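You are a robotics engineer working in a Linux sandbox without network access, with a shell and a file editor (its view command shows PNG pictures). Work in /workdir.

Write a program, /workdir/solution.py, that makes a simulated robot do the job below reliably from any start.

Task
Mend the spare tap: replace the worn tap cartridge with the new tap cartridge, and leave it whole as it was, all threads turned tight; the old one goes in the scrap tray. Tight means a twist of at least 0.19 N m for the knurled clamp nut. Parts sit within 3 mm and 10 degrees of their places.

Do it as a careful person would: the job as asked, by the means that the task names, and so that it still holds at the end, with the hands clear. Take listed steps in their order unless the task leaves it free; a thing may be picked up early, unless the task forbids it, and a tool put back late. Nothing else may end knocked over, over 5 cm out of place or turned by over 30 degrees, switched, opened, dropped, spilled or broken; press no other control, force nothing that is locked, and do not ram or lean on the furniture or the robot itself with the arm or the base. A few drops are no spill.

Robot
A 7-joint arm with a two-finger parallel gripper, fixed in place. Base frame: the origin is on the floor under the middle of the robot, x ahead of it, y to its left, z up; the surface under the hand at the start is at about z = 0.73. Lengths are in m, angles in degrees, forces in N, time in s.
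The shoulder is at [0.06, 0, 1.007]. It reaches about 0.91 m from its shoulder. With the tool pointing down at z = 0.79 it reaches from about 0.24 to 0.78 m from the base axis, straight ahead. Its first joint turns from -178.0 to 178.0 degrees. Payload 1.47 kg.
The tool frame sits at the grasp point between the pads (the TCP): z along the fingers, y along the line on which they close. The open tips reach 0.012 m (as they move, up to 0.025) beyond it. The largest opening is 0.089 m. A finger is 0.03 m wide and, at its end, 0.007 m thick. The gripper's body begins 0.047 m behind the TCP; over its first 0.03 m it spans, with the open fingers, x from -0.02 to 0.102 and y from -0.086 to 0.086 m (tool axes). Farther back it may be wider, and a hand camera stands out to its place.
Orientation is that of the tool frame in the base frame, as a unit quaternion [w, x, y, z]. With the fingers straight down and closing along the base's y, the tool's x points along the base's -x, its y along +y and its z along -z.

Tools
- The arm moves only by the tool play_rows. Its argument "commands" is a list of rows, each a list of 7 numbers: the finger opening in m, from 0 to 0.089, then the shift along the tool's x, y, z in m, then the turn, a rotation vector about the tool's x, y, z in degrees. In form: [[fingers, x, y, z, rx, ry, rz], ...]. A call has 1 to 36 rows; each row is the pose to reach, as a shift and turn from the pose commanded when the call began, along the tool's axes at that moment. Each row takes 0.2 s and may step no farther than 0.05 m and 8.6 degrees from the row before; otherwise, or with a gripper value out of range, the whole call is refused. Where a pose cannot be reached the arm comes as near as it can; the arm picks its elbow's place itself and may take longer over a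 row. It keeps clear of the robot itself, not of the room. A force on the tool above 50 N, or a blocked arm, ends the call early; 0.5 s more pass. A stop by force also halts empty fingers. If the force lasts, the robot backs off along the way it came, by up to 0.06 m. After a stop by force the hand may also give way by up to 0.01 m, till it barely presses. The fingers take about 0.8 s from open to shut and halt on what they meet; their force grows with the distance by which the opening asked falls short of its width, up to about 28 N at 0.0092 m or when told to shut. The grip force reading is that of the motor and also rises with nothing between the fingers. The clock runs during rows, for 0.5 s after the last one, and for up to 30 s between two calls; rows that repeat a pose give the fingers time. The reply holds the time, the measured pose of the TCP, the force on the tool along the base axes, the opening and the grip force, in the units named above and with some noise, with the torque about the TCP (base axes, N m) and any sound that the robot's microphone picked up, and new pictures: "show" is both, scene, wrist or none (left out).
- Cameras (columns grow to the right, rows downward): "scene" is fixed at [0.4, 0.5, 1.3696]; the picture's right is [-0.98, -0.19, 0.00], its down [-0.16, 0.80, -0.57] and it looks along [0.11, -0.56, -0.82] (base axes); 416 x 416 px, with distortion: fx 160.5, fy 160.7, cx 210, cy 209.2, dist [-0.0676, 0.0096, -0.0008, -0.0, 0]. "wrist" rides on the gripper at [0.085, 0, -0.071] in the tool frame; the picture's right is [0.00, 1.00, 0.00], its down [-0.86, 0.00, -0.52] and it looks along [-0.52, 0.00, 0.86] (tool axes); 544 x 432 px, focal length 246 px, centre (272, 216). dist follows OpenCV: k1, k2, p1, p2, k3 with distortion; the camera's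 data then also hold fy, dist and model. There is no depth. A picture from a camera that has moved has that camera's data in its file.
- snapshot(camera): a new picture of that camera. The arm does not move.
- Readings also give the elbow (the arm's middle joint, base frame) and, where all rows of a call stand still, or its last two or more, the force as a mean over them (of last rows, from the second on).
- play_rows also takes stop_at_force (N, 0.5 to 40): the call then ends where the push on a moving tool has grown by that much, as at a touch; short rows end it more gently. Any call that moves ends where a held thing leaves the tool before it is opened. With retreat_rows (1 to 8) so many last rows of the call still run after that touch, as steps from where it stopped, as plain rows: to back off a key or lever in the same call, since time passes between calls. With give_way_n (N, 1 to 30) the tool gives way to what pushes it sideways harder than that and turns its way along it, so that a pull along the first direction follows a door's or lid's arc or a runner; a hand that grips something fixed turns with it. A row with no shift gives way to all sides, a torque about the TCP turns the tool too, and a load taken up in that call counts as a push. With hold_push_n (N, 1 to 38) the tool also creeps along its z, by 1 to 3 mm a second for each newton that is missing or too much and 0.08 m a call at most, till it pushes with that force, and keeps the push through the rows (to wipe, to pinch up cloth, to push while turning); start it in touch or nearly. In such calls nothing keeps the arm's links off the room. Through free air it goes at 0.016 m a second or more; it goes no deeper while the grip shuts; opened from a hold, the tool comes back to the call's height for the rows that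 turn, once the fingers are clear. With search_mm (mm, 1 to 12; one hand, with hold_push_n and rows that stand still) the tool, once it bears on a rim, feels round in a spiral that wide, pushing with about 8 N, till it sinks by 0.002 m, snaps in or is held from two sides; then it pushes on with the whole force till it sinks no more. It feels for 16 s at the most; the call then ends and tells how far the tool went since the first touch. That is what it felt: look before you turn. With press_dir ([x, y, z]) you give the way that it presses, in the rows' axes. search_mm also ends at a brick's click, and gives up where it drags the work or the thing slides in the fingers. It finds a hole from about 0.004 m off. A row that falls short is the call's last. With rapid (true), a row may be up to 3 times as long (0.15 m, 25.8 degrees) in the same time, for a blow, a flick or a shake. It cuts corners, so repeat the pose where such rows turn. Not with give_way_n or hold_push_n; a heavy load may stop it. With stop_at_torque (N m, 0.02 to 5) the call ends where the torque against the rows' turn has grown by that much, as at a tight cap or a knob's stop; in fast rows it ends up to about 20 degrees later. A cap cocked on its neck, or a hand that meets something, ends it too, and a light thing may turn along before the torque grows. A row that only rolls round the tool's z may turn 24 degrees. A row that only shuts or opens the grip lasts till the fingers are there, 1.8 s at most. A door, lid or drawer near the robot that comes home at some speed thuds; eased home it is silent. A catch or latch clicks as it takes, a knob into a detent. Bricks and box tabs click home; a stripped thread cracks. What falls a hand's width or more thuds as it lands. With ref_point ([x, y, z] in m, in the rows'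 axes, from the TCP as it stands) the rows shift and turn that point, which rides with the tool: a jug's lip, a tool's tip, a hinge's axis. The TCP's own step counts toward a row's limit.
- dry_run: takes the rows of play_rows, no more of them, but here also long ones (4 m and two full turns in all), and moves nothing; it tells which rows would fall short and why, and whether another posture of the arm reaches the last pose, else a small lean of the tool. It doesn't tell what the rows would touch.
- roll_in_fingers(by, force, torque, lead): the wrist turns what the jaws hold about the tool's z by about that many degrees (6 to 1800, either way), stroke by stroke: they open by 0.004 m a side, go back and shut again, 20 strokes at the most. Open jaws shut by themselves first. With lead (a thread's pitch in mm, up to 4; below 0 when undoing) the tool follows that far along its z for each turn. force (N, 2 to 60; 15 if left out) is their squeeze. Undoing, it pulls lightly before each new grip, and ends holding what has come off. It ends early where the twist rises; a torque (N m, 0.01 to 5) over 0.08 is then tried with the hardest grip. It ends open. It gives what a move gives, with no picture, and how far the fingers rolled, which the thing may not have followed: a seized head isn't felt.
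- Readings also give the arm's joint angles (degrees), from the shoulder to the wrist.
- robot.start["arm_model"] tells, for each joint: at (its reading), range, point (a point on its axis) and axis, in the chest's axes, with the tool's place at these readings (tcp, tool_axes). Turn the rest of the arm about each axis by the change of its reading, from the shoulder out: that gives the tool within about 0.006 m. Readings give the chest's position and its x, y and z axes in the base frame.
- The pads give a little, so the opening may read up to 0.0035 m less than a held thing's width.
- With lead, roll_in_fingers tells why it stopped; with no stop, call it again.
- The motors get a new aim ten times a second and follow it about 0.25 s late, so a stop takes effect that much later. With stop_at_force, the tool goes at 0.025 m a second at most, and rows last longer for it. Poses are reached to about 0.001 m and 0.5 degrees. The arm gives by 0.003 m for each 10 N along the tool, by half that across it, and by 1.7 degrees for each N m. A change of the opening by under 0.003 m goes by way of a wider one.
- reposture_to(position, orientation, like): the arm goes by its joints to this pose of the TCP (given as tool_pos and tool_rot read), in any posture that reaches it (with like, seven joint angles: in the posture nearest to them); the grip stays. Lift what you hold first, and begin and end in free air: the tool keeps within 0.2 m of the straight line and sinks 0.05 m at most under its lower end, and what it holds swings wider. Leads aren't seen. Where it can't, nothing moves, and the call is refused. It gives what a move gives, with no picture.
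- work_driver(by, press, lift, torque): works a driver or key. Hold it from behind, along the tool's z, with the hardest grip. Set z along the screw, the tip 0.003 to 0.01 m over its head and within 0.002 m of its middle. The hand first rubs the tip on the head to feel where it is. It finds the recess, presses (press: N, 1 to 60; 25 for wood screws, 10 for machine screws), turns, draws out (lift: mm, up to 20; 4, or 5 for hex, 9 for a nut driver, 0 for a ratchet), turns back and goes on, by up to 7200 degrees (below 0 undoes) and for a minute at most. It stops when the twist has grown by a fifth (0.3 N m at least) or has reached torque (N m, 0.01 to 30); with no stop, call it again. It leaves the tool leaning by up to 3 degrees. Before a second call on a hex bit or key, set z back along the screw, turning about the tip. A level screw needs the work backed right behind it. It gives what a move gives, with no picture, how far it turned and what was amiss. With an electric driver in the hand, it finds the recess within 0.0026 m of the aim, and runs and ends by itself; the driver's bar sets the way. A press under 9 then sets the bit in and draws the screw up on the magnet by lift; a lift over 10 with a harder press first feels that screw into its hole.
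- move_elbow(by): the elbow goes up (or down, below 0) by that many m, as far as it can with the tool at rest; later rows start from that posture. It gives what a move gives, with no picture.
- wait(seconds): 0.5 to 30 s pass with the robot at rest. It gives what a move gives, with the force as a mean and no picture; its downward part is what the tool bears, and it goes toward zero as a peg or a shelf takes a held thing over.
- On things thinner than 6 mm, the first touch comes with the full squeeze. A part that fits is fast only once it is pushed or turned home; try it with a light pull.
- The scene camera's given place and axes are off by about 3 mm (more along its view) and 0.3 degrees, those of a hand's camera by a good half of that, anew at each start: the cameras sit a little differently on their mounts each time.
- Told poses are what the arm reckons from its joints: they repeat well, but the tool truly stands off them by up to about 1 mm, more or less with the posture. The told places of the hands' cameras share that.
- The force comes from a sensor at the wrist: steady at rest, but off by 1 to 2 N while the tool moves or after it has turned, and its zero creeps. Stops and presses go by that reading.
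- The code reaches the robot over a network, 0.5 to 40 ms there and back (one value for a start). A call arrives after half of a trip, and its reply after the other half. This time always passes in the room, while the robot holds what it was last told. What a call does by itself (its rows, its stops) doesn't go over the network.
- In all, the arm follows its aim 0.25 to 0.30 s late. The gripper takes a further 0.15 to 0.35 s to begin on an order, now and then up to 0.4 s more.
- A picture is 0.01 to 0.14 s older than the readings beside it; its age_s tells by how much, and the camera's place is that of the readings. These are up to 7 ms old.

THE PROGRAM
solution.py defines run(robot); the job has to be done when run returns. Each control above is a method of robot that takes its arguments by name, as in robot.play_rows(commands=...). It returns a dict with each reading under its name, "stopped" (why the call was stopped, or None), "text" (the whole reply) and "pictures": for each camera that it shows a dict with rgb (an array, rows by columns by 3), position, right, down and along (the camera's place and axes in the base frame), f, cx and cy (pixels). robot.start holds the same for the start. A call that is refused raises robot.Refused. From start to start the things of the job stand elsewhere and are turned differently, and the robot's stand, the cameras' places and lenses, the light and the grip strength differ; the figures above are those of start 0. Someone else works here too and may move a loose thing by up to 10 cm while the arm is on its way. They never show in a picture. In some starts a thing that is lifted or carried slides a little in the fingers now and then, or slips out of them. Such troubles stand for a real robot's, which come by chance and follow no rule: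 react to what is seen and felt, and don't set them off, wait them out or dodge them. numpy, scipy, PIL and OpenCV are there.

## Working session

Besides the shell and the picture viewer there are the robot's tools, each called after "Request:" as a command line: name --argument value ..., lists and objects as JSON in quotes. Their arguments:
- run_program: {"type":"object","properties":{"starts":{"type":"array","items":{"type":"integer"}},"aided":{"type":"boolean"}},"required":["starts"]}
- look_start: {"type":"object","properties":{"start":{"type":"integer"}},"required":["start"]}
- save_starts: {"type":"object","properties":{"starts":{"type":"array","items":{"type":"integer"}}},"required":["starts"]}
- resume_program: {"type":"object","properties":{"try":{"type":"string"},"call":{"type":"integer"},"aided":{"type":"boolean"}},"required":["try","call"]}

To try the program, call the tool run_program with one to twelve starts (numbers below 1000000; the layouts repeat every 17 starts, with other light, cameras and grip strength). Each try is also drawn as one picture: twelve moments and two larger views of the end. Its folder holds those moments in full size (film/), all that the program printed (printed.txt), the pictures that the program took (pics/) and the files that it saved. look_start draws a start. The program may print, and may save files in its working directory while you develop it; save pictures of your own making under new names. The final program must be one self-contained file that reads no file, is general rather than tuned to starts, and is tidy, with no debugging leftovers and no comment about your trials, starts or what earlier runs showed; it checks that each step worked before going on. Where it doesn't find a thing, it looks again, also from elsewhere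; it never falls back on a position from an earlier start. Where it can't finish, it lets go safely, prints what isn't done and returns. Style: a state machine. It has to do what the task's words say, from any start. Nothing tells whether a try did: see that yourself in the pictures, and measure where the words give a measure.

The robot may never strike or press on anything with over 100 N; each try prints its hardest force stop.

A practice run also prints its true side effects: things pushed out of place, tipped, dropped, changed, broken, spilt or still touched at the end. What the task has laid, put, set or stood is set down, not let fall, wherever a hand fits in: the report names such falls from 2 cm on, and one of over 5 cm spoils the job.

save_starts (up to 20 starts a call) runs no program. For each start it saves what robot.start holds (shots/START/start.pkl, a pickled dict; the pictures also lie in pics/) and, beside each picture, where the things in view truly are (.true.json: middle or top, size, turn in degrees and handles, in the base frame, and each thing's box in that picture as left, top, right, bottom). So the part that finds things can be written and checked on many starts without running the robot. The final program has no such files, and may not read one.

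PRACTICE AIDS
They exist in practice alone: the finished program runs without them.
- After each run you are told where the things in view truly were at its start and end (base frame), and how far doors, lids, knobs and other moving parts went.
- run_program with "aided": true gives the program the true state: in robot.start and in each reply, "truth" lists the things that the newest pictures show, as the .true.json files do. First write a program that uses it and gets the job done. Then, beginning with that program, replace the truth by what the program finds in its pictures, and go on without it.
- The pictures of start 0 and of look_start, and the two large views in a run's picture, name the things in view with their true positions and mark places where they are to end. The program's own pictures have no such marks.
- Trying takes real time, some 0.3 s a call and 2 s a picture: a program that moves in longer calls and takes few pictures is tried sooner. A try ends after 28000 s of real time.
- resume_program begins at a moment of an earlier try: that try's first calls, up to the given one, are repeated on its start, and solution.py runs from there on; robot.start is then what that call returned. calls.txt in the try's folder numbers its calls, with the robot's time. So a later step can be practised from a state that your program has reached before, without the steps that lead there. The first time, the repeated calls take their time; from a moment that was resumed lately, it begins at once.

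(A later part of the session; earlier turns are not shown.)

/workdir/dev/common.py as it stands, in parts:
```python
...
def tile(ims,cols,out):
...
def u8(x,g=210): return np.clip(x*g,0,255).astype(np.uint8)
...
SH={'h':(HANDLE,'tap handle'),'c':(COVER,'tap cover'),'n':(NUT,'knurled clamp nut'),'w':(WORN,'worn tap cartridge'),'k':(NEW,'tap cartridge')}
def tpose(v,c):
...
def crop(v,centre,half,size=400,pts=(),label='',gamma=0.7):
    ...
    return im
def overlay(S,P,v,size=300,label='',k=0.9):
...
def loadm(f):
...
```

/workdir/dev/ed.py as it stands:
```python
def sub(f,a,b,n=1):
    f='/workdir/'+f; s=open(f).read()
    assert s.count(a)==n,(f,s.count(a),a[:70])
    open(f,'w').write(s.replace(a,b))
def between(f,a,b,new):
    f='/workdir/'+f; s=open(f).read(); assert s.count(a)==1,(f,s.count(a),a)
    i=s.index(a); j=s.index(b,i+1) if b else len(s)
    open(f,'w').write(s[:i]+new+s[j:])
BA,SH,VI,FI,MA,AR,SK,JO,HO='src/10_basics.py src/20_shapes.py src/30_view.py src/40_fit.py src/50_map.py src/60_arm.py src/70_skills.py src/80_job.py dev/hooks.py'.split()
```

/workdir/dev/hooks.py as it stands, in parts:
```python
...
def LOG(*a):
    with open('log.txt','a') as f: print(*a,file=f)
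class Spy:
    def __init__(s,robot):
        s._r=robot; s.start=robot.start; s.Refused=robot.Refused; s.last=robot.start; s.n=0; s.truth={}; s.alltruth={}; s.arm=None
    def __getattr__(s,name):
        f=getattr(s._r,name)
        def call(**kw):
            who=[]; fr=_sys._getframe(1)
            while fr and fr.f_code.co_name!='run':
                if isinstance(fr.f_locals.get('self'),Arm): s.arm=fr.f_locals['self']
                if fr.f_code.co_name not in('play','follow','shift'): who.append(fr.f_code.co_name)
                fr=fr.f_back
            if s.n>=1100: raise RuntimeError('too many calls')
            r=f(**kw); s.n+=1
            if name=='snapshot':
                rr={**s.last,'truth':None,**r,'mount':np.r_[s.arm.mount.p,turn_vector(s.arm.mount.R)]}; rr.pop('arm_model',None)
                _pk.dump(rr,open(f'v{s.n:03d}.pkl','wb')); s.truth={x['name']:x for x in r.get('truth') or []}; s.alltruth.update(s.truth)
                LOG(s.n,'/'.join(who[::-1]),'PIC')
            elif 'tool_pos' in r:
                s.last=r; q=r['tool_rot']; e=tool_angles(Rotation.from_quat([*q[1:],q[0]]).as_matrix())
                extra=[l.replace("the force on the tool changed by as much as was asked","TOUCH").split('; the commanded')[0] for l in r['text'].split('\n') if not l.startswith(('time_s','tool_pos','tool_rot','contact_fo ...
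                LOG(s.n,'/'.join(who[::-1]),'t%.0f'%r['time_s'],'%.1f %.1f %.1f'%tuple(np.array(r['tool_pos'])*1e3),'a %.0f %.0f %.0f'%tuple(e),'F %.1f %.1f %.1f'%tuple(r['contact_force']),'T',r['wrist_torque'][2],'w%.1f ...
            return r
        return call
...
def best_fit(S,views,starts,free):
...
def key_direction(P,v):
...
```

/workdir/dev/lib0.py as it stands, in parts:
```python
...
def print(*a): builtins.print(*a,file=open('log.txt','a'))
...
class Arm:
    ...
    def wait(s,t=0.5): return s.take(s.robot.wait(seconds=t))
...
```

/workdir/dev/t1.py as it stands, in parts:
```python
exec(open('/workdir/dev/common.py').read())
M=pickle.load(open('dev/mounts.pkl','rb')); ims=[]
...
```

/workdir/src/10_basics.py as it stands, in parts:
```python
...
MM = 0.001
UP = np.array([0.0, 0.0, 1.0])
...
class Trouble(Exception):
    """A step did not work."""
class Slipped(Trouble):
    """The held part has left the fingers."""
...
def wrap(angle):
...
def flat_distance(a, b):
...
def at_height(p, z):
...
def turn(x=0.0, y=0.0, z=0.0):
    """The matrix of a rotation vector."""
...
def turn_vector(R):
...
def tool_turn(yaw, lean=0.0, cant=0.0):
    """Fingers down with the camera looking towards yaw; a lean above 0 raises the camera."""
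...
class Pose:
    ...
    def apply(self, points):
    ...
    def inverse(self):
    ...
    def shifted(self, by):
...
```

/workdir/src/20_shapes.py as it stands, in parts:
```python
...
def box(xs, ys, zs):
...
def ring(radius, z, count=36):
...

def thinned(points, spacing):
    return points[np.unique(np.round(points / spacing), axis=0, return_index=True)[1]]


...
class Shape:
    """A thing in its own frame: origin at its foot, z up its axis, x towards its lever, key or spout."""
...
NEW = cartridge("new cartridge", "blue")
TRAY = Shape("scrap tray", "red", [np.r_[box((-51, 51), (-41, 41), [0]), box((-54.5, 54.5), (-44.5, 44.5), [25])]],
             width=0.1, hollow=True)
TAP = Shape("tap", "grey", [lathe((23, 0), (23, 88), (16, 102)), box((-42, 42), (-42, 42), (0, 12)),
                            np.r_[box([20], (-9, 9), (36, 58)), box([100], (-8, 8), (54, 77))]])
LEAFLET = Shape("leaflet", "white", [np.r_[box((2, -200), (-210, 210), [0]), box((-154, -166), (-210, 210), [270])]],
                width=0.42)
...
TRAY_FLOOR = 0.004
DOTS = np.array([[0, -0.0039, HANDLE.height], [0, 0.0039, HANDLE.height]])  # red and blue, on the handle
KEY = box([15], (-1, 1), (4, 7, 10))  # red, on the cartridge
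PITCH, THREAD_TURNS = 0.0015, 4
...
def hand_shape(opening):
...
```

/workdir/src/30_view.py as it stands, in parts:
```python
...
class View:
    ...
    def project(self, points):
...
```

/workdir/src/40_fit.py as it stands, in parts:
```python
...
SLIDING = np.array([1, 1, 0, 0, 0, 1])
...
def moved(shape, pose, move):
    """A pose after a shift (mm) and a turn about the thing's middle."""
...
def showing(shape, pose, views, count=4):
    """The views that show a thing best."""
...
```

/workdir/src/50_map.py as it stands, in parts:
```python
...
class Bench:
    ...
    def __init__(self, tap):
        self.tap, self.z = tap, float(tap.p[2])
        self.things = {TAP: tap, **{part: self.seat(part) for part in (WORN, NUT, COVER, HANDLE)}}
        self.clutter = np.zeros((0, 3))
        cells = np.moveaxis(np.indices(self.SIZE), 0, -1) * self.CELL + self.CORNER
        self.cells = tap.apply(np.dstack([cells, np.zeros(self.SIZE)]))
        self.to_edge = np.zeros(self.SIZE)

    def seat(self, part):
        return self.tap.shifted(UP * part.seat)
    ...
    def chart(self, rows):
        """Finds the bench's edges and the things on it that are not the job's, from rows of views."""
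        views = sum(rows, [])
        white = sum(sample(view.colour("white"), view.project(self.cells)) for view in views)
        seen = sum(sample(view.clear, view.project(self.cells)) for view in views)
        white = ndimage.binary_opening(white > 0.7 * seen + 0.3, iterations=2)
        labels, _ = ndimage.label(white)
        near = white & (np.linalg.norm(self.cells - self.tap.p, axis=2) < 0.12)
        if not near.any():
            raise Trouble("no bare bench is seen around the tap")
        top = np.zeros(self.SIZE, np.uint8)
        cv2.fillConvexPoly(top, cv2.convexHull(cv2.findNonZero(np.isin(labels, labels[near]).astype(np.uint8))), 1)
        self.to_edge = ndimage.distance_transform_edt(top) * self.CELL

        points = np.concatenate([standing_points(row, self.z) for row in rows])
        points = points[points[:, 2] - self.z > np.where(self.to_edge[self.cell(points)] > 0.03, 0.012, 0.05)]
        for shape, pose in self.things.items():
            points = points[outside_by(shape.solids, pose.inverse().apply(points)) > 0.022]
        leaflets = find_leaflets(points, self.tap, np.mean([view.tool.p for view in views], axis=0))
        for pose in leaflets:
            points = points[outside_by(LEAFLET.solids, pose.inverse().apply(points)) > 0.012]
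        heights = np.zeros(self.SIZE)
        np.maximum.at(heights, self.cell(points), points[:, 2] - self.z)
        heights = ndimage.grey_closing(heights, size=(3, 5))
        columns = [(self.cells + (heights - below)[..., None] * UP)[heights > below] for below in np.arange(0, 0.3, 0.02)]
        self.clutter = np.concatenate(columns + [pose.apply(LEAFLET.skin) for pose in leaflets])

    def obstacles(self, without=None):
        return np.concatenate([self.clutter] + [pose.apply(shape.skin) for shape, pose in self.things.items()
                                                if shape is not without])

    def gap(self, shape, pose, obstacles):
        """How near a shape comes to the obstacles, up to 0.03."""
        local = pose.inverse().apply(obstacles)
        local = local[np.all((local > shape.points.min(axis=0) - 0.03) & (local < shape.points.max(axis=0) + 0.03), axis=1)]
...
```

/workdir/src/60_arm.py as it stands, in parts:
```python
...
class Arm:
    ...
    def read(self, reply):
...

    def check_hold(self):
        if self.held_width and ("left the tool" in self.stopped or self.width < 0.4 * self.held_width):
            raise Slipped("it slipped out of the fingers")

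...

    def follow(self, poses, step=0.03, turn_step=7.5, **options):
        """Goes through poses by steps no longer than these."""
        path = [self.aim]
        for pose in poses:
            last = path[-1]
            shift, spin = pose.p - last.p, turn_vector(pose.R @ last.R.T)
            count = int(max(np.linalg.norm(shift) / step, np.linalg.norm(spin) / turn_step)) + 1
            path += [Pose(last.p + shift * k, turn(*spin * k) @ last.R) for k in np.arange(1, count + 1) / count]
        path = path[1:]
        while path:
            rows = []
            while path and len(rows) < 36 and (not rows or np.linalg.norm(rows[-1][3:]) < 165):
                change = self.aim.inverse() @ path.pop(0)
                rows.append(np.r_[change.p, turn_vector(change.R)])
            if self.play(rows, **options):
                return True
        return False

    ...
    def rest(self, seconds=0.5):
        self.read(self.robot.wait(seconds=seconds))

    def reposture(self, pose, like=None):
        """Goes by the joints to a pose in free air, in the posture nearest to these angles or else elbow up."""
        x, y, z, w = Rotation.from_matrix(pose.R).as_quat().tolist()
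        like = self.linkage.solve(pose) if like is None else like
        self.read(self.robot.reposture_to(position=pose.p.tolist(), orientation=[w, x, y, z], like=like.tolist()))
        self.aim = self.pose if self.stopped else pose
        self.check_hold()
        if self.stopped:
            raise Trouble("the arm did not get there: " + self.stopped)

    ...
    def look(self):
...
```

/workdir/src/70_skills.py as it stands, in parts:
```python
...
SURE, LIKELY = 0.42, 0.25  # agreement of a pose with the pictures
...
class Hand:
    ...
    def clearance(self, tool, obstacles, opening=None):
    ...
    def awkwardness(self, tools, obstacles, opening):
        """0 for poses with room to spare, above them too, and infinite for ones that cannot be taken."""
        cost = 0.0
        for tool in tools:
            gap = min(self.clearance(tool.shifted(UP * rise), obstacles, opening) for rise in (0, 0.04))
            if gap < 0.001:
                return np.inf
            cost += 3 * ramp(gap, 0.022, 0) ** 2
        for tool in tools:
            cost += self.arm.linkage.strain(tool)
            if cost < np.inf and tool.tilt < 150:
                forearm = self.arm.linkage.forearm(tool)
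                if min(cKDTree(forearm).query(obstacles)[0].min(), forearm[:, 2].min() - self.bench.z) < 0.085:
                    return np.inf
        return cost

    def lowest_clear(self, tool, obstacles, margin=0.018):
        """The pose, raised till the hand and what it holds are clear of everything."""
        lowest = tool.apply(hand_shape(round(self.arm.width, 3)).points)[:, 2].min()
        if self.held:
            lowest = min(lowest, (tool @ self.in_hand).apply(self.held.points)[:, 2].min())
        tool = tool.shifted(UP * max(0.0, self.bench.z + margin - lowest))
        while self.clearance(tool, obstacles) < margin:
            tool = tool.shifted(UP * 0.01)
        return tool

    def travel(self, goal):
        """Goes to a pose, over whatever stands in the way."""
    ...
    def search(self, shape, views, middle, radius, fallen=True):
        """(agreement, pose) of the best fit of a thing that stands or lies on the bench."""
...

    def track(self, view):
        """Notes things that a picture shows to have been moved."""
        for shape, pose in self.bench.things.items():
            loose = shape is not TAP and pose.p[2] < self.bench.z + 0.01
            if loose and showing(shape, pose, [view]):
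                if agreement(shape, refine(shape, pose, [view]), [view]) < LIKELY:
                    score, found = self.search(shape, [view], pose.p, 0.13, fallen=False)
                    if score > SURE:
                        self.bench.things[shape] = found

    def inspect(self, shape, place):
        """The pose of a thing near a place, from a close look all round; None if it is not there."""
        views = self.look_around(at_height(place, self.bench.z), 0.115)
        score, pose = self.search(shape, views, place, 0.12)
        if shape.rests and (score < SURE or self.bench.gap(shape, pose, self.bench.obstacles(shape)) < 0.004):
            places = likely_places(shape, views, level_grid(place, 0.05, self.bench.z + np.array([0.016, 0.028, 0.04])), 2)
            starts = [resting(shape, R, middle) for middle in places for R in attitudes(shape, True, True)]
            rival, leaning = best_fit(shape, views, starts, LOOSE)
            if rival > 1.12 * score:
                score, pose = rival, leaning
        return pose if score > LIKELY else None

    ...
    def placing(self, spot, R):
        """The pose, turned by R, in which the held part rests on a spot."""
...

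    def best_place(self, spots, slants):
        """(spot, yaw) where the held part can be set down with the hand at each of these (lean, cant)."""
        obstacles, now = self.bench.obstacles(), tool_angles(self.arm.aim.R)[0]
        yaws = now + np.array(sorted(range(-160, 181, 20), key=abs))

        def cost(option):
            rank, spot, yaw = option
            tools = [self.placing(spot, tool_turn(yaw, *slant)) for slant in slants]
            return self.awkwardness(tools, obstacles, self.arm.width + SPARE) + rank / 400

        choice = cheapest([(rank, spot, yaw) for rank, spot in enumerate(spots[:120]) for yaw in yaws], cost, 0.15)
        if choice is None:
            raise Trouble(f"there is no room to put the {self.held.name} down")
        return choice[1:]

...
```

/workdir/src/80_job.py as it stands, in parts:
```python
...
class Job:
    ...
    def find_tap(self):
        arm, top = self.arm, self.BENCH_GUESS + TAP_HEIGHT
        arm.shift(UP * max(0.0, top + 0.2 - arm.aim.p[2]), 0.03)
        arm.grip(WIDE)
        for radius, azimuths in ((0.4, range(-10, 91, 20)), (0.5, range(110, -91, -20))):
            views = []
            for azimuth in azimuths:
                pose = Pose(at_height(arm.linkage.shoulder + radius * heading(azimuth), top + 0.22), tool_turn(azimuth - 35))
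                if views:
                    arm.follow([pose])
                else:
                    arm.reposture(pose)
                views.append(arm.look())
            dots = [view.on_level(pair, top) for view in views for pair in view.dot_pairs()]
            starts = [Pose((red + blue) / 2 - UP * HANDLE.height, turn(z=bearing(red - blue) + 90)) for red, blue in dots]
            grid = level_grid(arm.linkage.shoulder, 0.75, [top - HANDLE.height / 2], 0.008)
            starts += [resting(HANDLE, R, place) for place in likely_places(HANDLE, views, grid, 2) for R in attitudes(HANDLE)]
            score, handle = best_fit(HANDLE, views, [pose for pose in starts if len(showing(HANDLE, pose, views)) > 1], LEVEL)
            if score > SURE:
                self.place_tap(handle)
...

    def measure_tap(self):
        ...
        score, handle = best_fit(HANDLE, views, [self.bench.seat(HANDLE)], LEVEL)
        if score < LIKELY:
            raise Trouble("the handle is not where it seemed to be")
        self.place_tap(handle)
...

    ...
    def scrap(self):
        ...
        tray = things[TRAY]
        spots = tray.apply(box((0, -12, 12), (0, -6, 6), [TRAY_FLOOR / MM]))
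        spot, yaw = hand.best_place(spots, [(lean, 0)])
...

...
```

```bash
cd /workdir; cat > dev/lg <<'E'
#!/bin/bash
# dev/lg run from to
awk -v a=$2 -v b=$3 '/^[0-9]/{n=$1} n>=a && n<=b' /workdir/runs/$1/log.txt | grep -v 'PIC$\|^== DECIDE' | sed 's/ truetilt/ tt/; s/stopped in row/row/' | awk '!($1=="fit" && $2<'${4:-0.15}')' | cut -c1-200
E
chmod +x dev/lg; dev/lg 017_start9 172 184; echo; dev/lg 017_start10 168 203;  echo; dev/lg 017_start1 185 198
```

```text
172 grip_on_tap/reach_down/feel t329 434.6 450.7 880.2 a 180 -0 0 F 0.1 -0.2 0.2 T 0.0 w30.4 J 1 94 0 58 51
173 grip_on_tap/close_on/grip t330 434.5 450.6 880.2 a 180 -0 -0 F 0.1 0.0 0.2 T 0.01 w7.9 J 1 95 0 57 51
== PULL_OFF worn cartridge call 173 cpu 36
174 pull_off/feel t334 434.6 450.8 908.5 a 180 -0 -0 F 0.0 0.1 -0.5 T -0.01 w7.9 J 1 93 0 61 51
175 pull_off/back_off t335 433.0 450.4 928.6 a 180 -0 -0 F 0.1 0.2 -0.5 T -0.01 w7.9 J 1 91 0 64 51
== SCRAP worn cartridge call 175 cpu 36
      fit 0.15 handle 416.0 547.3 742.7 yaw -12 tilt 0 | err 11.0 -4.7 -0.3 yaw 5 tt 0 free 3 0.2s
177 scrap/travel t345 624.3 180.2 1007.0 a 179 -0 0 F -0.1 -0.2 -0.2 T -0.01 w7.9 J -7 78 2 77 16
178 scrap/travel t347 653.1 135.3 942.9 a 180 7 0 F -11.8 -1.7 -4.0 T -0.03 w7.9 J -8 92 1 57 12 row 11: the force on the tool passed its limit at 52 N (the readings are from after the stop)
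!! Trouble the arm did not get there: row 11: the force on the tool passed its limit at 52 N (the readings are from after the stop); the commanded pose is now the measured one
== RECOVER worn cartridge call 178 cpu 39
179 recover/rest t350 655.4 146.1 962.6 a -179 8 1 F -5.4 -0.2 -1.3 T -0.08 w7.9 J -8 91 0 58 12
180 recover/back_off t351 656.6 155.6 990.4 a -178 9 0 F -6.7 -1.9 -2.4 T -0.21 w7.9 J -7 87 0 62 13
== STAND_UP worn cartridge call 180 cpu 39
181 stand_up/upend/set_down/travel t356 527.3 138.0 846.4 a -178 1 0 F 0.0 0.0 -0.4 T -0.01 w7.9 J -6 123 1 44 13
182 stand_up/upend/set_down/feel t360 527.8 138.0 806.0 a -178 1 0 F 0.0 -0.1 -0.6 T 0.01 w7.9 J -5 124 1 38 13
!! Trouble the worn cartridge did not come to rest where it should
== RECOVER worn cartridge call 182 cpu 39
183 recover/rest t363 527.9 138.0 806.2 a -178 1 0 F -0.2 -0.1 -0.7 T 0.01 w7.9 J -5 124 1 38 13
184 recover/back_off t364 532.8 146.4 839.5 a -177 1 1 F -0.1 0.2 -0.5 T 0.01 w7.9 J -5 122 0 43 13
== STAND_UP worn cartridge call 184 cpu 39

168 pull_off/back_off t326 484.5 299.3 929.4 a 179 -0 0 F -0.1 0.1 -0.4 T 0.0 w8.0 J -1 109 0 59 35
== SCRAP worn cartridge call 168 cpu 36
170 scrap/travel t334 612.4 13.8 968.3 a 70 -0 -0 F -0.2 -0.4 -1.3 T 0.02 w8.0 J -25 96 7 67 106
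171 scrap/travel t337 625.5 -15.0 868.1 a 59 -0 -0 F -0.4 -0.6 -1.0 T 0.03 w8.0 J -25 102 13 54 110
      fit 0.29 scrap tray 635.8 -18.7 742.2 yaw 73 tilt 0 | err 6.8 -6.7 0.2 yaw -90 tt 0 free 3 0.2s
      fit 0.29 scrap tray 622.6 -1.0 742.2 yaw 73 tilt 0 | err -6.4 11.0 0.2 yaw -90 tt 0 free 3 0.2s
      fit 0.22 scrap tray 646.9 -5.0 742.2 yaw 73 tilt 0 | err 17.9 7.0 0.2 yaw -90 tt 0 free 3 0.2s
== SCRAP worn cartridge call 172 cpu 37
174 scrap/travel t339 621.5 -0.9 868.0 a 59 -0 -0 F -0.5 -0.3 -1.4 T 0.01 w8.0 J -25 103 13 54 111
      fit 0.35 scrap tray 627.9 -13.9 742.2 yaw -17 tilt 0 | err -1.1 -1.9 0.2 yaw -180 tt 0 free 3 0.2s
== SCRAP worn cartridge call 175 cpu 38
177 scrap/travel t341 626.8 -14.4 867.8 a 59 -0 -0 F -0.5 -0.3 -1.3 T 0.02 w8.0 J -25 101 13 54 110
      fit 0.28 scrap tray 634.8 -19.1 742.2 yaw -107 tilt 0 | err 5.8 -7.1 0.2 yaw 90 tt 0 free 3 0.1s
      fit 0.15 scrap tray 601.6 -5.9 742.2 yaw -17 tilt 0 | err -27.4 6.1 0.2 yaw 180 tt 0 free 3 0.2s
== SCRAP worn cartridge call 178 cpu 39
180 scrap/travel t343 633.7 -19.5 868.0 a 59 -0 -0 F -0.5 -0.3 -1.2 T 0.01 w8.0 J -25 99 14 55 109
      fit 0.40 scrap tray 639.2 -6.5 742.2 yaw -107 tilt 0 | err 10.2 5.5 0.2 yaw 90 tt 0 free 3 0.2s
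      fit 0.15 scrap tray 574.8 2.2 742.2 yaw 164 tilt 0 | err -54.2 14.2 0.2 yaw 1 tt 0 free 3 0.1s
== SCRAP worn cartridge call 181 cpu 40
183 scrap/travel t346 632.1 -4.9 868.4 a 59 -0 -0 F -0.6 -0.5 -1.3 T 0.01 w8.0 J -25 100 13 55 111
      fit 0.38 scrap tray 638.9 -6.8 742.2 yaw -107 tilt 0 | err 9.9 5.2 0.2 yaw 90 tt 0 free 3 0.1s
185 scrap/set_down/travel t348 632.2 -5.1 833.2 a 59 -0 -0 F -0.7 -0.3 -1.3 T 0.03 w8.0 J -24 101 15 51 110
186 scrap/set_down/feel t351 632.7 -5.2 807.3 a 59 -0 -0 F 0.1 -0.3 0.6 T 0.0 w8.0 J -23 102 16 48 109 row 16: TOUCH
187 scrap/let_go/grip t353 632.7 -5.2 807.2 a 59 -0 -0 F 0.2 0.0 0.2 T 0.0 w30.1 J -23 102 16 48 109
188 scrap/confirm_resting t354 632.7 -5.2 851.8 a 59 -0 -0 F 0.0 -0.3 0.0 T 0.01 w30.1 J -24 100 14 53 111
      fit 0.52 worn cartridge 632.3 -4.8 767.6 yaw 63 tilt 0 | err -1.7 -0.8 -0.4 yaw 4 tt 0 free 3 0.0s
== FIND_KEY new cartridge call 189 cpu 40
190 find_key/grip t356 632.6 -5.1 851.8 a 59 -0 -0 F 0.3 -0.2 0.0 T 0.0 w59.8 J -24 100 14 53 111
191 find_key/look_around/travel t360 501.6 167.5 844.5 a 81 -0 0 F 0.2 0.3 0.4 T 0.0 w59.8 J -16 126 4 43 116
193 find_key/look_around/travel t365 501.9 167.7 854.9 a -159 0 -0 F 0.6 0.4 1.1 T -0.01 w59.8 J -3 125 1 45 -1
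195 find_key/look_around/travel t369 501.8 167.8 845.2 a -39 -0 0 F 0.4 -0.3 -0.2 T 0.01 w59.8 J 8 126 -2 43 -118
      fit 0.44 new cartridge 499.9 168.2 763.6 yaw -164 tilt 0 | err -2.1 -2.8 -0.4 yaw 94 tt 0 free 3 0.1s
      key None
197 find_key/look_around/travel t372 501.4 168.4 845.2 a -9 -0 0 F -0.1 -0.3 -0.7 T 0.02 w59.8 J 11 126 -3 43 -147
199 find_key/look_around/travel t375 501.1 168.4 844.5 a -99 0 0 F 0.2 0.1 0.4 T 0.0 w59.8 J 0 126 0 43 -60
201 find_key/look_around/travel t380 500.8 168.2 844.7 a 141 -0 -0 F 0.7 0.1 0.9 T -0.01 w59.8 J -10 126 2 43 57
      key None
== STAND_UP new cartridge call 202 cpu 41
203 stand_up/pinch/grip t383 500.9 168.3 844.7 a 141 -0 -0 F 0.6 0.3 1.1 T -0.01 w46.9 J -10 126 2 43 57

      fit 0.56 worn cartridge 551.7 9.9 767.7 yaw -177 tilt 0 | err -0.3 0.9 -0.3 yaw 3 tt 0 free 3 0.1s
== FIND_KEY new cartridge call 185 cpu 38
186 find_key/grip t357 553.1 9.7 852.1 a 180 0 -0 F 0.3 0.3 -0.4 T 0.0 w60.0 J -27 121 9 46 -5
187 find_key/look_around/travel t363 493.9 183.4 844.2 a -37 -0 -0 F 0.7 0.3 -1.8 T -0.02 w60.0 J -3 126 0 43 -119
189 find_key/look_around/travel t367 494.0 183.6 844.2 a -157 -0 0 F 0.5 0.3 -0.1 T 0.01 w60.0 J -16 126 4 44 -2
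191 find_key/look_around/travel t372 493.6 183.6 844.5 a 83 0 0 F 0.3 0.3 -1.1 T 0.0 w60.0 J -26 126 7 44 114
      fit 0.50 new cartridge 491.7 182.6 763.7 yaw 169 tilt 0 | err -1.3 1.6 -0.3 yaw -98 tt 0 free 3 0.1s
      key None
193 find_key/look_around/travel t375 493.8 182.4 844.3 a 143 -0 0 F 0.5 0.2 -0.5 T -0.01 w60.0 J -23 126 6 43 55
195 find_key/look_around/travel t380 493.8 182.6 844.5 a -97 -0 0 F 0.5 0.3 -1.3 T -0.02 w60.0 J -9 126 1 43 -61
197 find_key/look_around/travel t384 493.8 182.6 844.1 a -7 -0 -0 F 0.3 0.5 -2.5 T -0.04 w60.0 J 0 126 0 43 -149
      key None
== STAND_UP new cartridge call 198 cpu 38
```

```bash
cd /workdir; ls runs/017_start9/film runs/017_start9/pics | head -20 | tr '\n' ' '; cat > /tmp/a.py <<'E'
import sys; sys.path.insert(0,'dev')
from common import *
ims=[]
for d,ns in (('017_start10',(192,194,196,198,200,202)),('017_start1',(188,190,192,194,196,198))):
    for n in ns:
        v=loadm(f'runs/{d}/v{n}.pkl'); P=tpose(v,'k')
        ims.append(crop(v,P.p+[0,0,.025],40,260,[(v.project(P.apply(KEY)),(0,255,0))],str(n),1.0))
tile(ims,6,'keys')
ims=[u8(loadm(f'runs/017_start10/v{n}.pkl').rgb) for n in (172,181)]+[u8(loadm(f'runs/017_start9/v{n:03d}.pkl').rgb) for n in [int(f[-7:-4]) for f in sorted(glob.glob('runs/017_start9/v0*.pkl'))][25:27]]
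tile(ims,2,'tray')
E
python /tmp/a.py
```

```text
runs/017_start9/film: 00_0s.png 01_25s.png 02_46s.png 03_72s.png 04_88s.png 05_142s.png 06_176s.png 07_227s.png 08_271s.png 09_345s.png 10_408s.png 11_492s.png  runs/017_start9/pics: 000_scene.json 000_scene.png 000_wrist.json 000_wrist.png 004_wrist.json 
```

View /workdir/pics/keys.png

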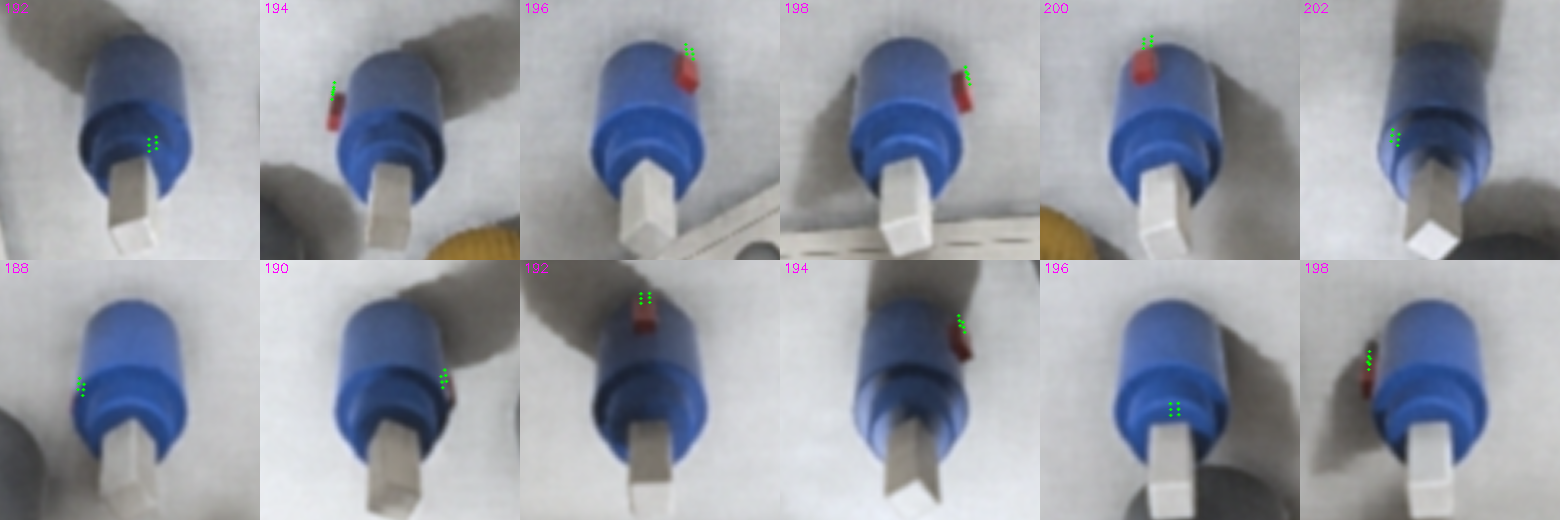

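View /workdir/pics/tray.png

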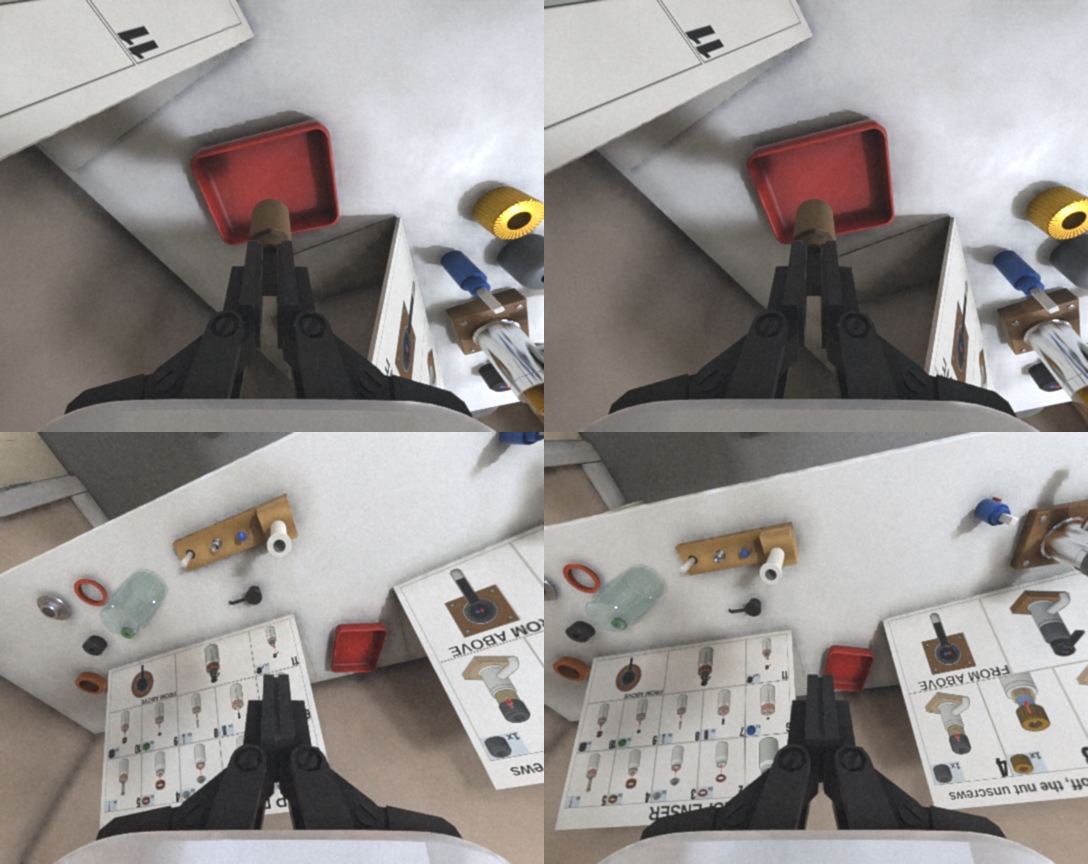

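```bash
cd /workdir; grep -h mount runs/017*/log.txt runs/014*/log.txt; cat > /tmp/a.py <<'E'
import sys; sys.path.insert(0,'dev')
from common import *
ims=[]
for n in (172,181):
    v=loadm(f'runs/017_start10/v{n}.pkl'); x=v.truth['scrap tray']; P=Pose(at_height(x['centre'],.73),turn(z=x['yaw']-90))
    s,Q=best_fit(TRAY,[v],[P],SLIDING); print(s,(Q.p-P.p)*1e3,x['size'])
    ims.append(overlay(TRAY,Q,v,400,k=0.6))
vs=[loadm(f'runs/017_start10/v{n}.pkl') for n in (192,194,196)]
P=tpose(vs[0],'k'); 
for y in (0,20,45,94):
    s,Q=best_fit(NEW,vs,[Pose(P.p+[0,-.003,0],turn(z=y)@P.R)],SLIDING); print(s,(Q.p-P.p)*1e3,Q.yaw-P.yaw)
ims+=[overlay(NEW,Q,v,400,k=0.7) for v in vs]
tile(ims,5,'tray')
E
python /tmp/a.py
```

```text
      mount [-2.4446  0.1403  0.6039] [-0.0792  0.033   0.0608] handle 355.8 449.5 872.9 yaw 180 tilt 0 | err -0.2 -0.5 -0.1 yaw -0 truetilt 0
290 tighten/<genexpr>/roll t623 388.1 452.9 847.1 a -141 -0 0 F 0.3 0.2 0.3 T -0.15 w42.0 J 12 104 -6 51 20 stopped in row 6: the torque grew by the amount asked
      mount [-1.3857  0.7616  0.6127] [-0.0722  0.0442  0.057 ] handle 456.5 300.5 872.8 yaw 180 tilt 0 | err 0.5 0.5 -0.2 yaw -0 truetilt 0
307 tighten/<genexpr>/roll t631 485.0 300.1 847.9 a -136 -0 0 F -0.2 -0.8 1.4 T -0.07 w41.2 J 1 114 -1 47 -7 stopped in row 33: the torque grew by the amount asked
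      mount [ 1.1707 -0.3926 -0.7904] [0.0104 0.0104 0.0061] handle 455.2 299.4 872.7 yaw 179 tilt 0 | err -0.8 -0.6 -0.3 yaw -1 truetilt 0
285 tighten/<genexpr>/roll t587 483.1 300.8 846.4 a 148 -0 -0 F -0.2 0.3 0.2 T -0.15 w41.3 J 5 115 -1 46 68 stopped in row 23: the torque grew by the amount asked
      mount [ 0.2682 -1.8377 -0.8359] [0.0555 0.0191 0.0209] handle 641.7 66.6 872.9 yaw 135 tilt 0 | err 0.7 -0.4 -0.1 yaw 0 truetilt 0
271 tighten/<genexpr>/roll t560 663.9 47.2 845.2 a -165 -0 0 F 0.9 -0.2 0.1 T -0.11 w42.0 J 2 91 -2 55 -8 stopped in row 31: the torque grew by the amount asked
      mount [ 1.694  -0.1039  1.3582] [-0.0062  0.0289 -0.024 ] handle 405.8 300.6 873.3 yaw 180 tilt 0 | err -0.2 0.6 0.3 yaw -0 truetilt 0
263 tighten/<genexpr>/roll t541 436.5 301.9 846.9 a -124 1 0 F 0.3 1.1 0.3 T -0.1 w41.3 J 19 124 -5 44 -13 stopped in row 32: the torque grew by the amount asked
      mount [-2.0441 -0.9396 -3.5584] [0.1296 0.1098 0.0697] handle 405.9 451.3 872.7 yaw 180 tilt 0 | err -0.1 1.3 -0.3 yaw -0 truetilt 0
      mount [ 1.1508 -0.3235 -1.0643] [ 0.0113  0.0185 -0.0014] handle 455.2 299.4 872.8 yaw 179 tilt 0 | err -0.8 -0.6 -0.2 yaw -1 truetilt 0
473 tighten/<genexpr>/roll t1090 484.1 299.2 847.2 a -134 -1 -0 F 0.1 0.0 0.9 T -0.07 w41.3 J 14 114 -5 48 -6 stopped in row 33: the torque grew by the amount asked
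      mount [ 0.8513 -1.5409 -1.3812] [ 0.0916 -0.1701 -0.0711] handle 641.6 66.5 873.1 yaw 135 tilt 0 | err 0.6 -0.5 0.1 yaw 0 truetilt 0
      mount [-1.5765 -0.7226 -1.8523] [0.054  0.0576 0.0641] handle 556.6 400.4 872.5 yaw 180 tilt 0 | err 0.6 0.4 -0.5 yaw -0 truetilt 0
242 tighten/<genexpr>/roll t538 585.1 400.0 845.2 a -140 -0 -0 F -0.5 0.4 0.6 T -0.24 w42.5 J 9 71 -7 63 1 stopped in row 35: the torque grew by the amount asked
0.36832004363690407 [-0.5887 -1.247   0.    ] [0.09, 0.11, 0.025]
0.31434785176538105 [-0.7416 -1.7036  0.    ] [0.09, 0.11, 0.025]
0.4394050381908651 [-0.8104 -0.6225  0.    ] 4.633476067230987
0.4295509475287364 [-0.7658 -0.5601  0.    ] 14.944353025288265
0.42182283183124986 [-0.7286 -0.5883  0.    ] 56.562953017418806
0.44051129672044426 [-0.8145 -0.6069  0.    ] -265.50675713736484
```

View /workdir/pics/tray.png

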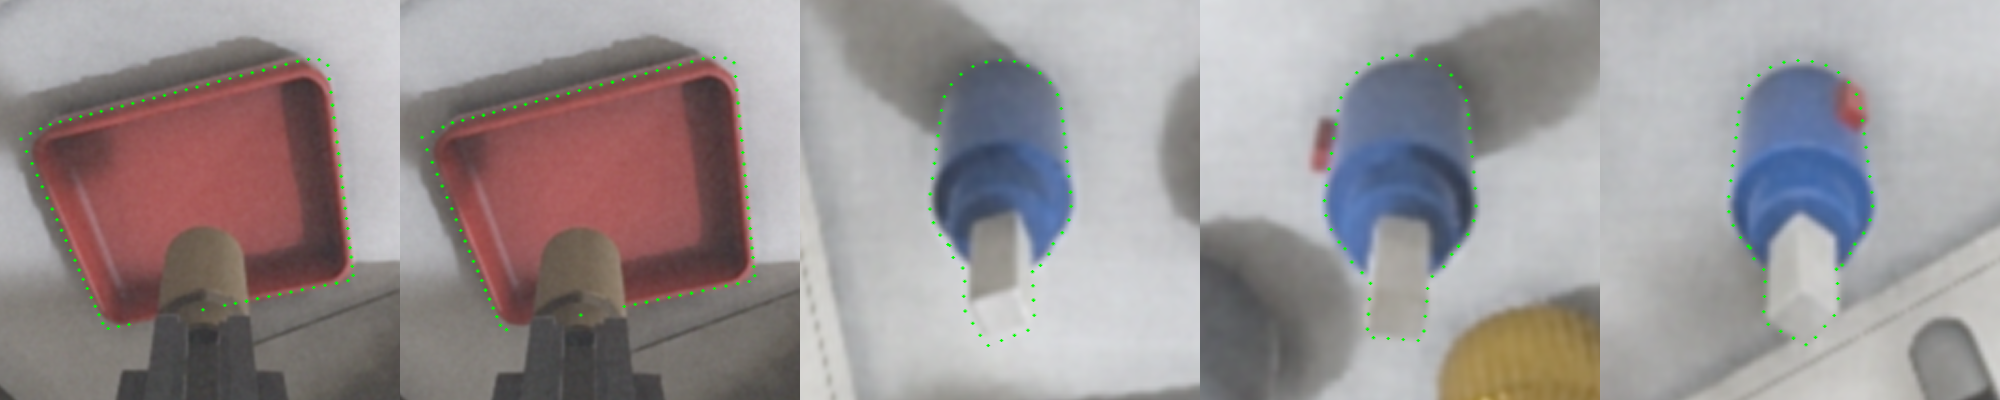

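```bash
cd /workdir; cat > /tmp/e.py <<'E'
import sys; sys.path.insert(0,'/workdir/dev')
from ed import *
sub(SH,'''def thinned(''','''def rounded(x, y, radius, z):
    """A level rectangle with round corners, from its half sizes."""
    return (box((radius - x, x - radius), (radius - y, y - radius), [z])[:, None] + ring(radius, 0, 16)).reshape(-1, 3)


def thinned(''')
between(SH,'TRAY = Shape','TAP = Shape','''TRAY = Shape("scrap tray", "red", [np.r_[rounded(51, 41, 8, 0), rounded(53.8, 43.8, 10, 24)]], width=0.1, hollow=True)
''')
sub(SH,'KEY = box([15], (-1, 1), (4, 7, 10))','KEY = box([14.5], (-1, 1), (12, 15, 18))')
sub(MA,'''        self.to_edge = np.zeros(self.SIZE)
''','''        self.to_edge = np.zeros(self.SIZE)
        self.wall = -0.16  # how far behind the tap the room is known to reach
''')
sub(MA,'''for pose in leaflets])

''','''for pose in leaflets])
        for shape, pose in [(LEAFLET, pose) for pose in leaflets] + list(self.things.items()):
            self.wall = min(self.wall, (self.tap.inverse() @ pose).apply(shape.points)[:, 0].min() + 0.015)

    def past_wall(self, points):
        """How far points reach behind the rearmost thing on the bench, where a wall may stand."""
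        return max(0.0, self.wall - self.tap.inverse().apply(points)[:, 0].min())

''')
sub(SK,'''            if gap < 0.001:''','''            if gap < 0.001 or self.bench.past_wall(tool.apply(hand_shape(round(opening, 3)).points)):''')
between(SK,'''        """The pose, raised till''','''        while self.clearance(tool''','''        """The pose, drawn off the wall and raised till the hand and what it holds are clear of everything."""
        points = tool.apply(hand_shape(round(self.arm.width, 3)).points)
        if self.held:
            points = np.r_[points, (tool @ self.in_hand).apply(self.held.points)]
        tool = tool.shifted(UP * max(0.0, self.bench.z + margin - points[:, 2].min())
                            + self.bench.tap.R[:, 0] * self.bench.past_wall(points))
''')
between(AR,'''    def check_hold''','''    def follow''','''    def arrived(self, reply, aim):
        """Takes in a move's reply. Where the arm has stopped or given way, it now aims at where it is."""
        self.read(reply)
        off = self.pose.inverse() @ aim
        astray = np.linalg.norm(off.p) > 0.005 + 0.0003 * np.linalg.norm(self.force) or np.linalg.norm(turn_vector(off.R)) > 4
        self.aim = self.pose if self.stopped or astray else aim
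        if self.held_width and ("left the tool" in self.stopped or self.width < 0.4 * self.held_width):
            raise Slipped("it slipped out of the fingers")

    def play(self, rows, **options):
        """Plays rows of shift and turn; returns whether a stop that was asked for ended them."""
        reply = self.robot.play_rows(commands=[[self.opening, *map(float, row)] for row in rows], **options)
        self.arrived(reply, self.aim @ Pose(np.array(rows[-1][:3], float), turn(*rows[-1][3:])))
        short = "out of reach" in reply["text"]
        if short or "hold_push_n" in options:
            self.aim = self.pose
        if short or (self.stopped and not options):
            raise Trouble("the arm did not get there: " + (self.stopped or "out of reach"))
        return bool(self.stopped)

''')
sub(AR,'self.read(self.robot.wait(seconds=seconds))','self.arrived(self.robot.wait(seconds=seconds), self.aim)')
sub(AR,'''        self.read(self.robot.reposture_to(position=pose.p.tolist(), orientation=[w, x, y, z], like=like.tolist()))
        self.aim = self.pose if self.stopped else pose
        self.check_hold()
''','''        self.arrived(self.robot.reposture_to(position=pose.p.tolist(), orientation=[w, x, y, z], like=like.tolist()), pose)
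''')
sub(JO,'(0.5, range(110','(0.44, range(110')
between(JO,'''        spots = tray.apply(''','''        if score < LIKELY:
            hand.look_along''','''        spots = sorted(box(range(-30, 31, 15), range(-20, 21, 10), [TRAY_FLOOR / MM]), key=np.linalg.norm)
        spot, yaw = hand.best_place(tray.apply(np.array(spots)), [(lean, 0)], 0.04)
        hand.travel(hand.placing(spot, tool_turn(yaw, lean)).shifted(UP * 0.06))
        score, seen = hand.find_again(TRAY, [self.arm.look()])
''')
between(SK,'''    def track''','''    def inspect''','''    def find_again(self, shape, views):
        """(agreement, pose) of a standing thing: where it was or, if it has been moved, near there."""
        pose = self.bench.things[shape]
        fit = best_fit(shape, views, [pose], SLIDING)
        return fit if fit[0] > SURE else max(fit, self.search(shape, views, pose.p, 0.14, False), key=lambda f: f[0])

    def track(self, view):
        """Notes things that a picture shows to have been moved."""
        for shape, pose in self.bench.things.items():
            if shape is not TAP and abs(pose.p[2] - self.bench.z) < 0.002 and showing(shape, pose, [view]):
                score, found = self.find_again(shape, [view])
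                if score > SURE and flat_distance(found.p, pose.p) > 0.008:
                    self.bench.things[shape] = found

''')
sub(SK,'def best_place(self, spots, slants):','def best_place(self, spots, slants, rank_cost=0.0025):')
sub(SK,'+ rank / 400','+ rank * rank_cost')
sub(HO,'''            r=f(**kw); s.n+=1
''','''            step=8-len(JOB.steps) if s.n else 0
            if name=='play_rows' and step in s.drops and JOB.hand and JOB.hand.held and who[0]=='travel' and s.state in('put_aside','scrap','seat'):
                rows=kw['commands']; k=max(1,int(len(rows)*s.drops.pop(step))); f(commands=rows[:k]); z=[0.0]*6
                f(commands=[[min(.088,s.arm.width+.012)]+z]); r=f(commands=[[0.0]+z]); s.n+=3
                r['stopped']='what was held left the tool'; LOG('      DROP')
            else: r=f(**kw); s.n+=1
''')
sub(HO,"s.alltruth={}; s.arm=None","""s.alltruth={}; s.arm=None; s.state=''
        g=np.random.default_rng(int(robot.start['pictures']['wrist']['rgb'].sum()) if robot.start.get('pictures') else 0)
        s.drops={int(k):g.uniform(.15,.9) for k in g.choice(DROPS[1],DROPS[0],replace=False)}""")
sub(HO,'class Spy:','DROPS=(0,range(8))\nclass Spy:')
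E
python /tmp/e.py; echo 'DROPS=(2,range(8))' > dev/drops.py; dev/build dev/hooks.py dev/drops.py
cat > /tmp/a.py <<'E'
import sys; sys.path.insert(0,'dev')
from common import *
import re
for d in sorted(glob.glob('runs/017*'))+['runs/014_start2','runs/014_start6']:
    L=open(d+'/log.txt').read()
    ns=[int(n) for n in re.findall(r'^(\d+) find_key/look_around/look PIC',L,re.M)][:9]; o=d
    for i in range(0,len(ns)-2,3):
        vs=[loadm(f'{d}/v{n:03d}.pkl') for n in ns[i:i+3]]; P=[tpose(v,'k') for v in vs if tpose(v,'k')][0]
        s,Q=best_fit(NEW,vs,[P],SLIDING); y=key_direction(Q,vs); o+=' %.2f/%s'%(s,y if y is None else round(wrap(y-P.yaw)))
    for n in [int(n) for n in re.findall(r'^(\d+) scrap/look PIC',L,re.M)][:4]:
        v=loadm(f'{d}/v{n:03d}.pkl'); x=v.truth.get('scrap tray')
        if x: P=Pose(at_height(x['centre'],.73),turn(z=x['yaw']-90)); o+=' T%.2f'%best_fit(TRAY,[v],[P],SLIDING)[0]
    print(o)
E
python /tmp/a.py
```

```text
runs/017_start0 0.51/-5 T0.00 T0.61 T0.53 T0.56
runs/017_start1 0.50/0 0.52/1 0.53/0 T0.00 T0.59
runs/017_start10 0.43/-5 0.47/1 0.48/1 T0.00 T0.55 T0.53 T0.53
runs/017_start2 0.57/5 T0.00 T0.56
runs/017_start4 0.53/0 0.49/-1 T0.00 T0.54
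runs/017_start9 T0.00
runs/014_start2 0.51/-2 0.52/-2 0.53/-2 T0.00 T0.56
runs/014_start6 0.51/1 0.53/0 0.55/4 T0.00 T0.58
```

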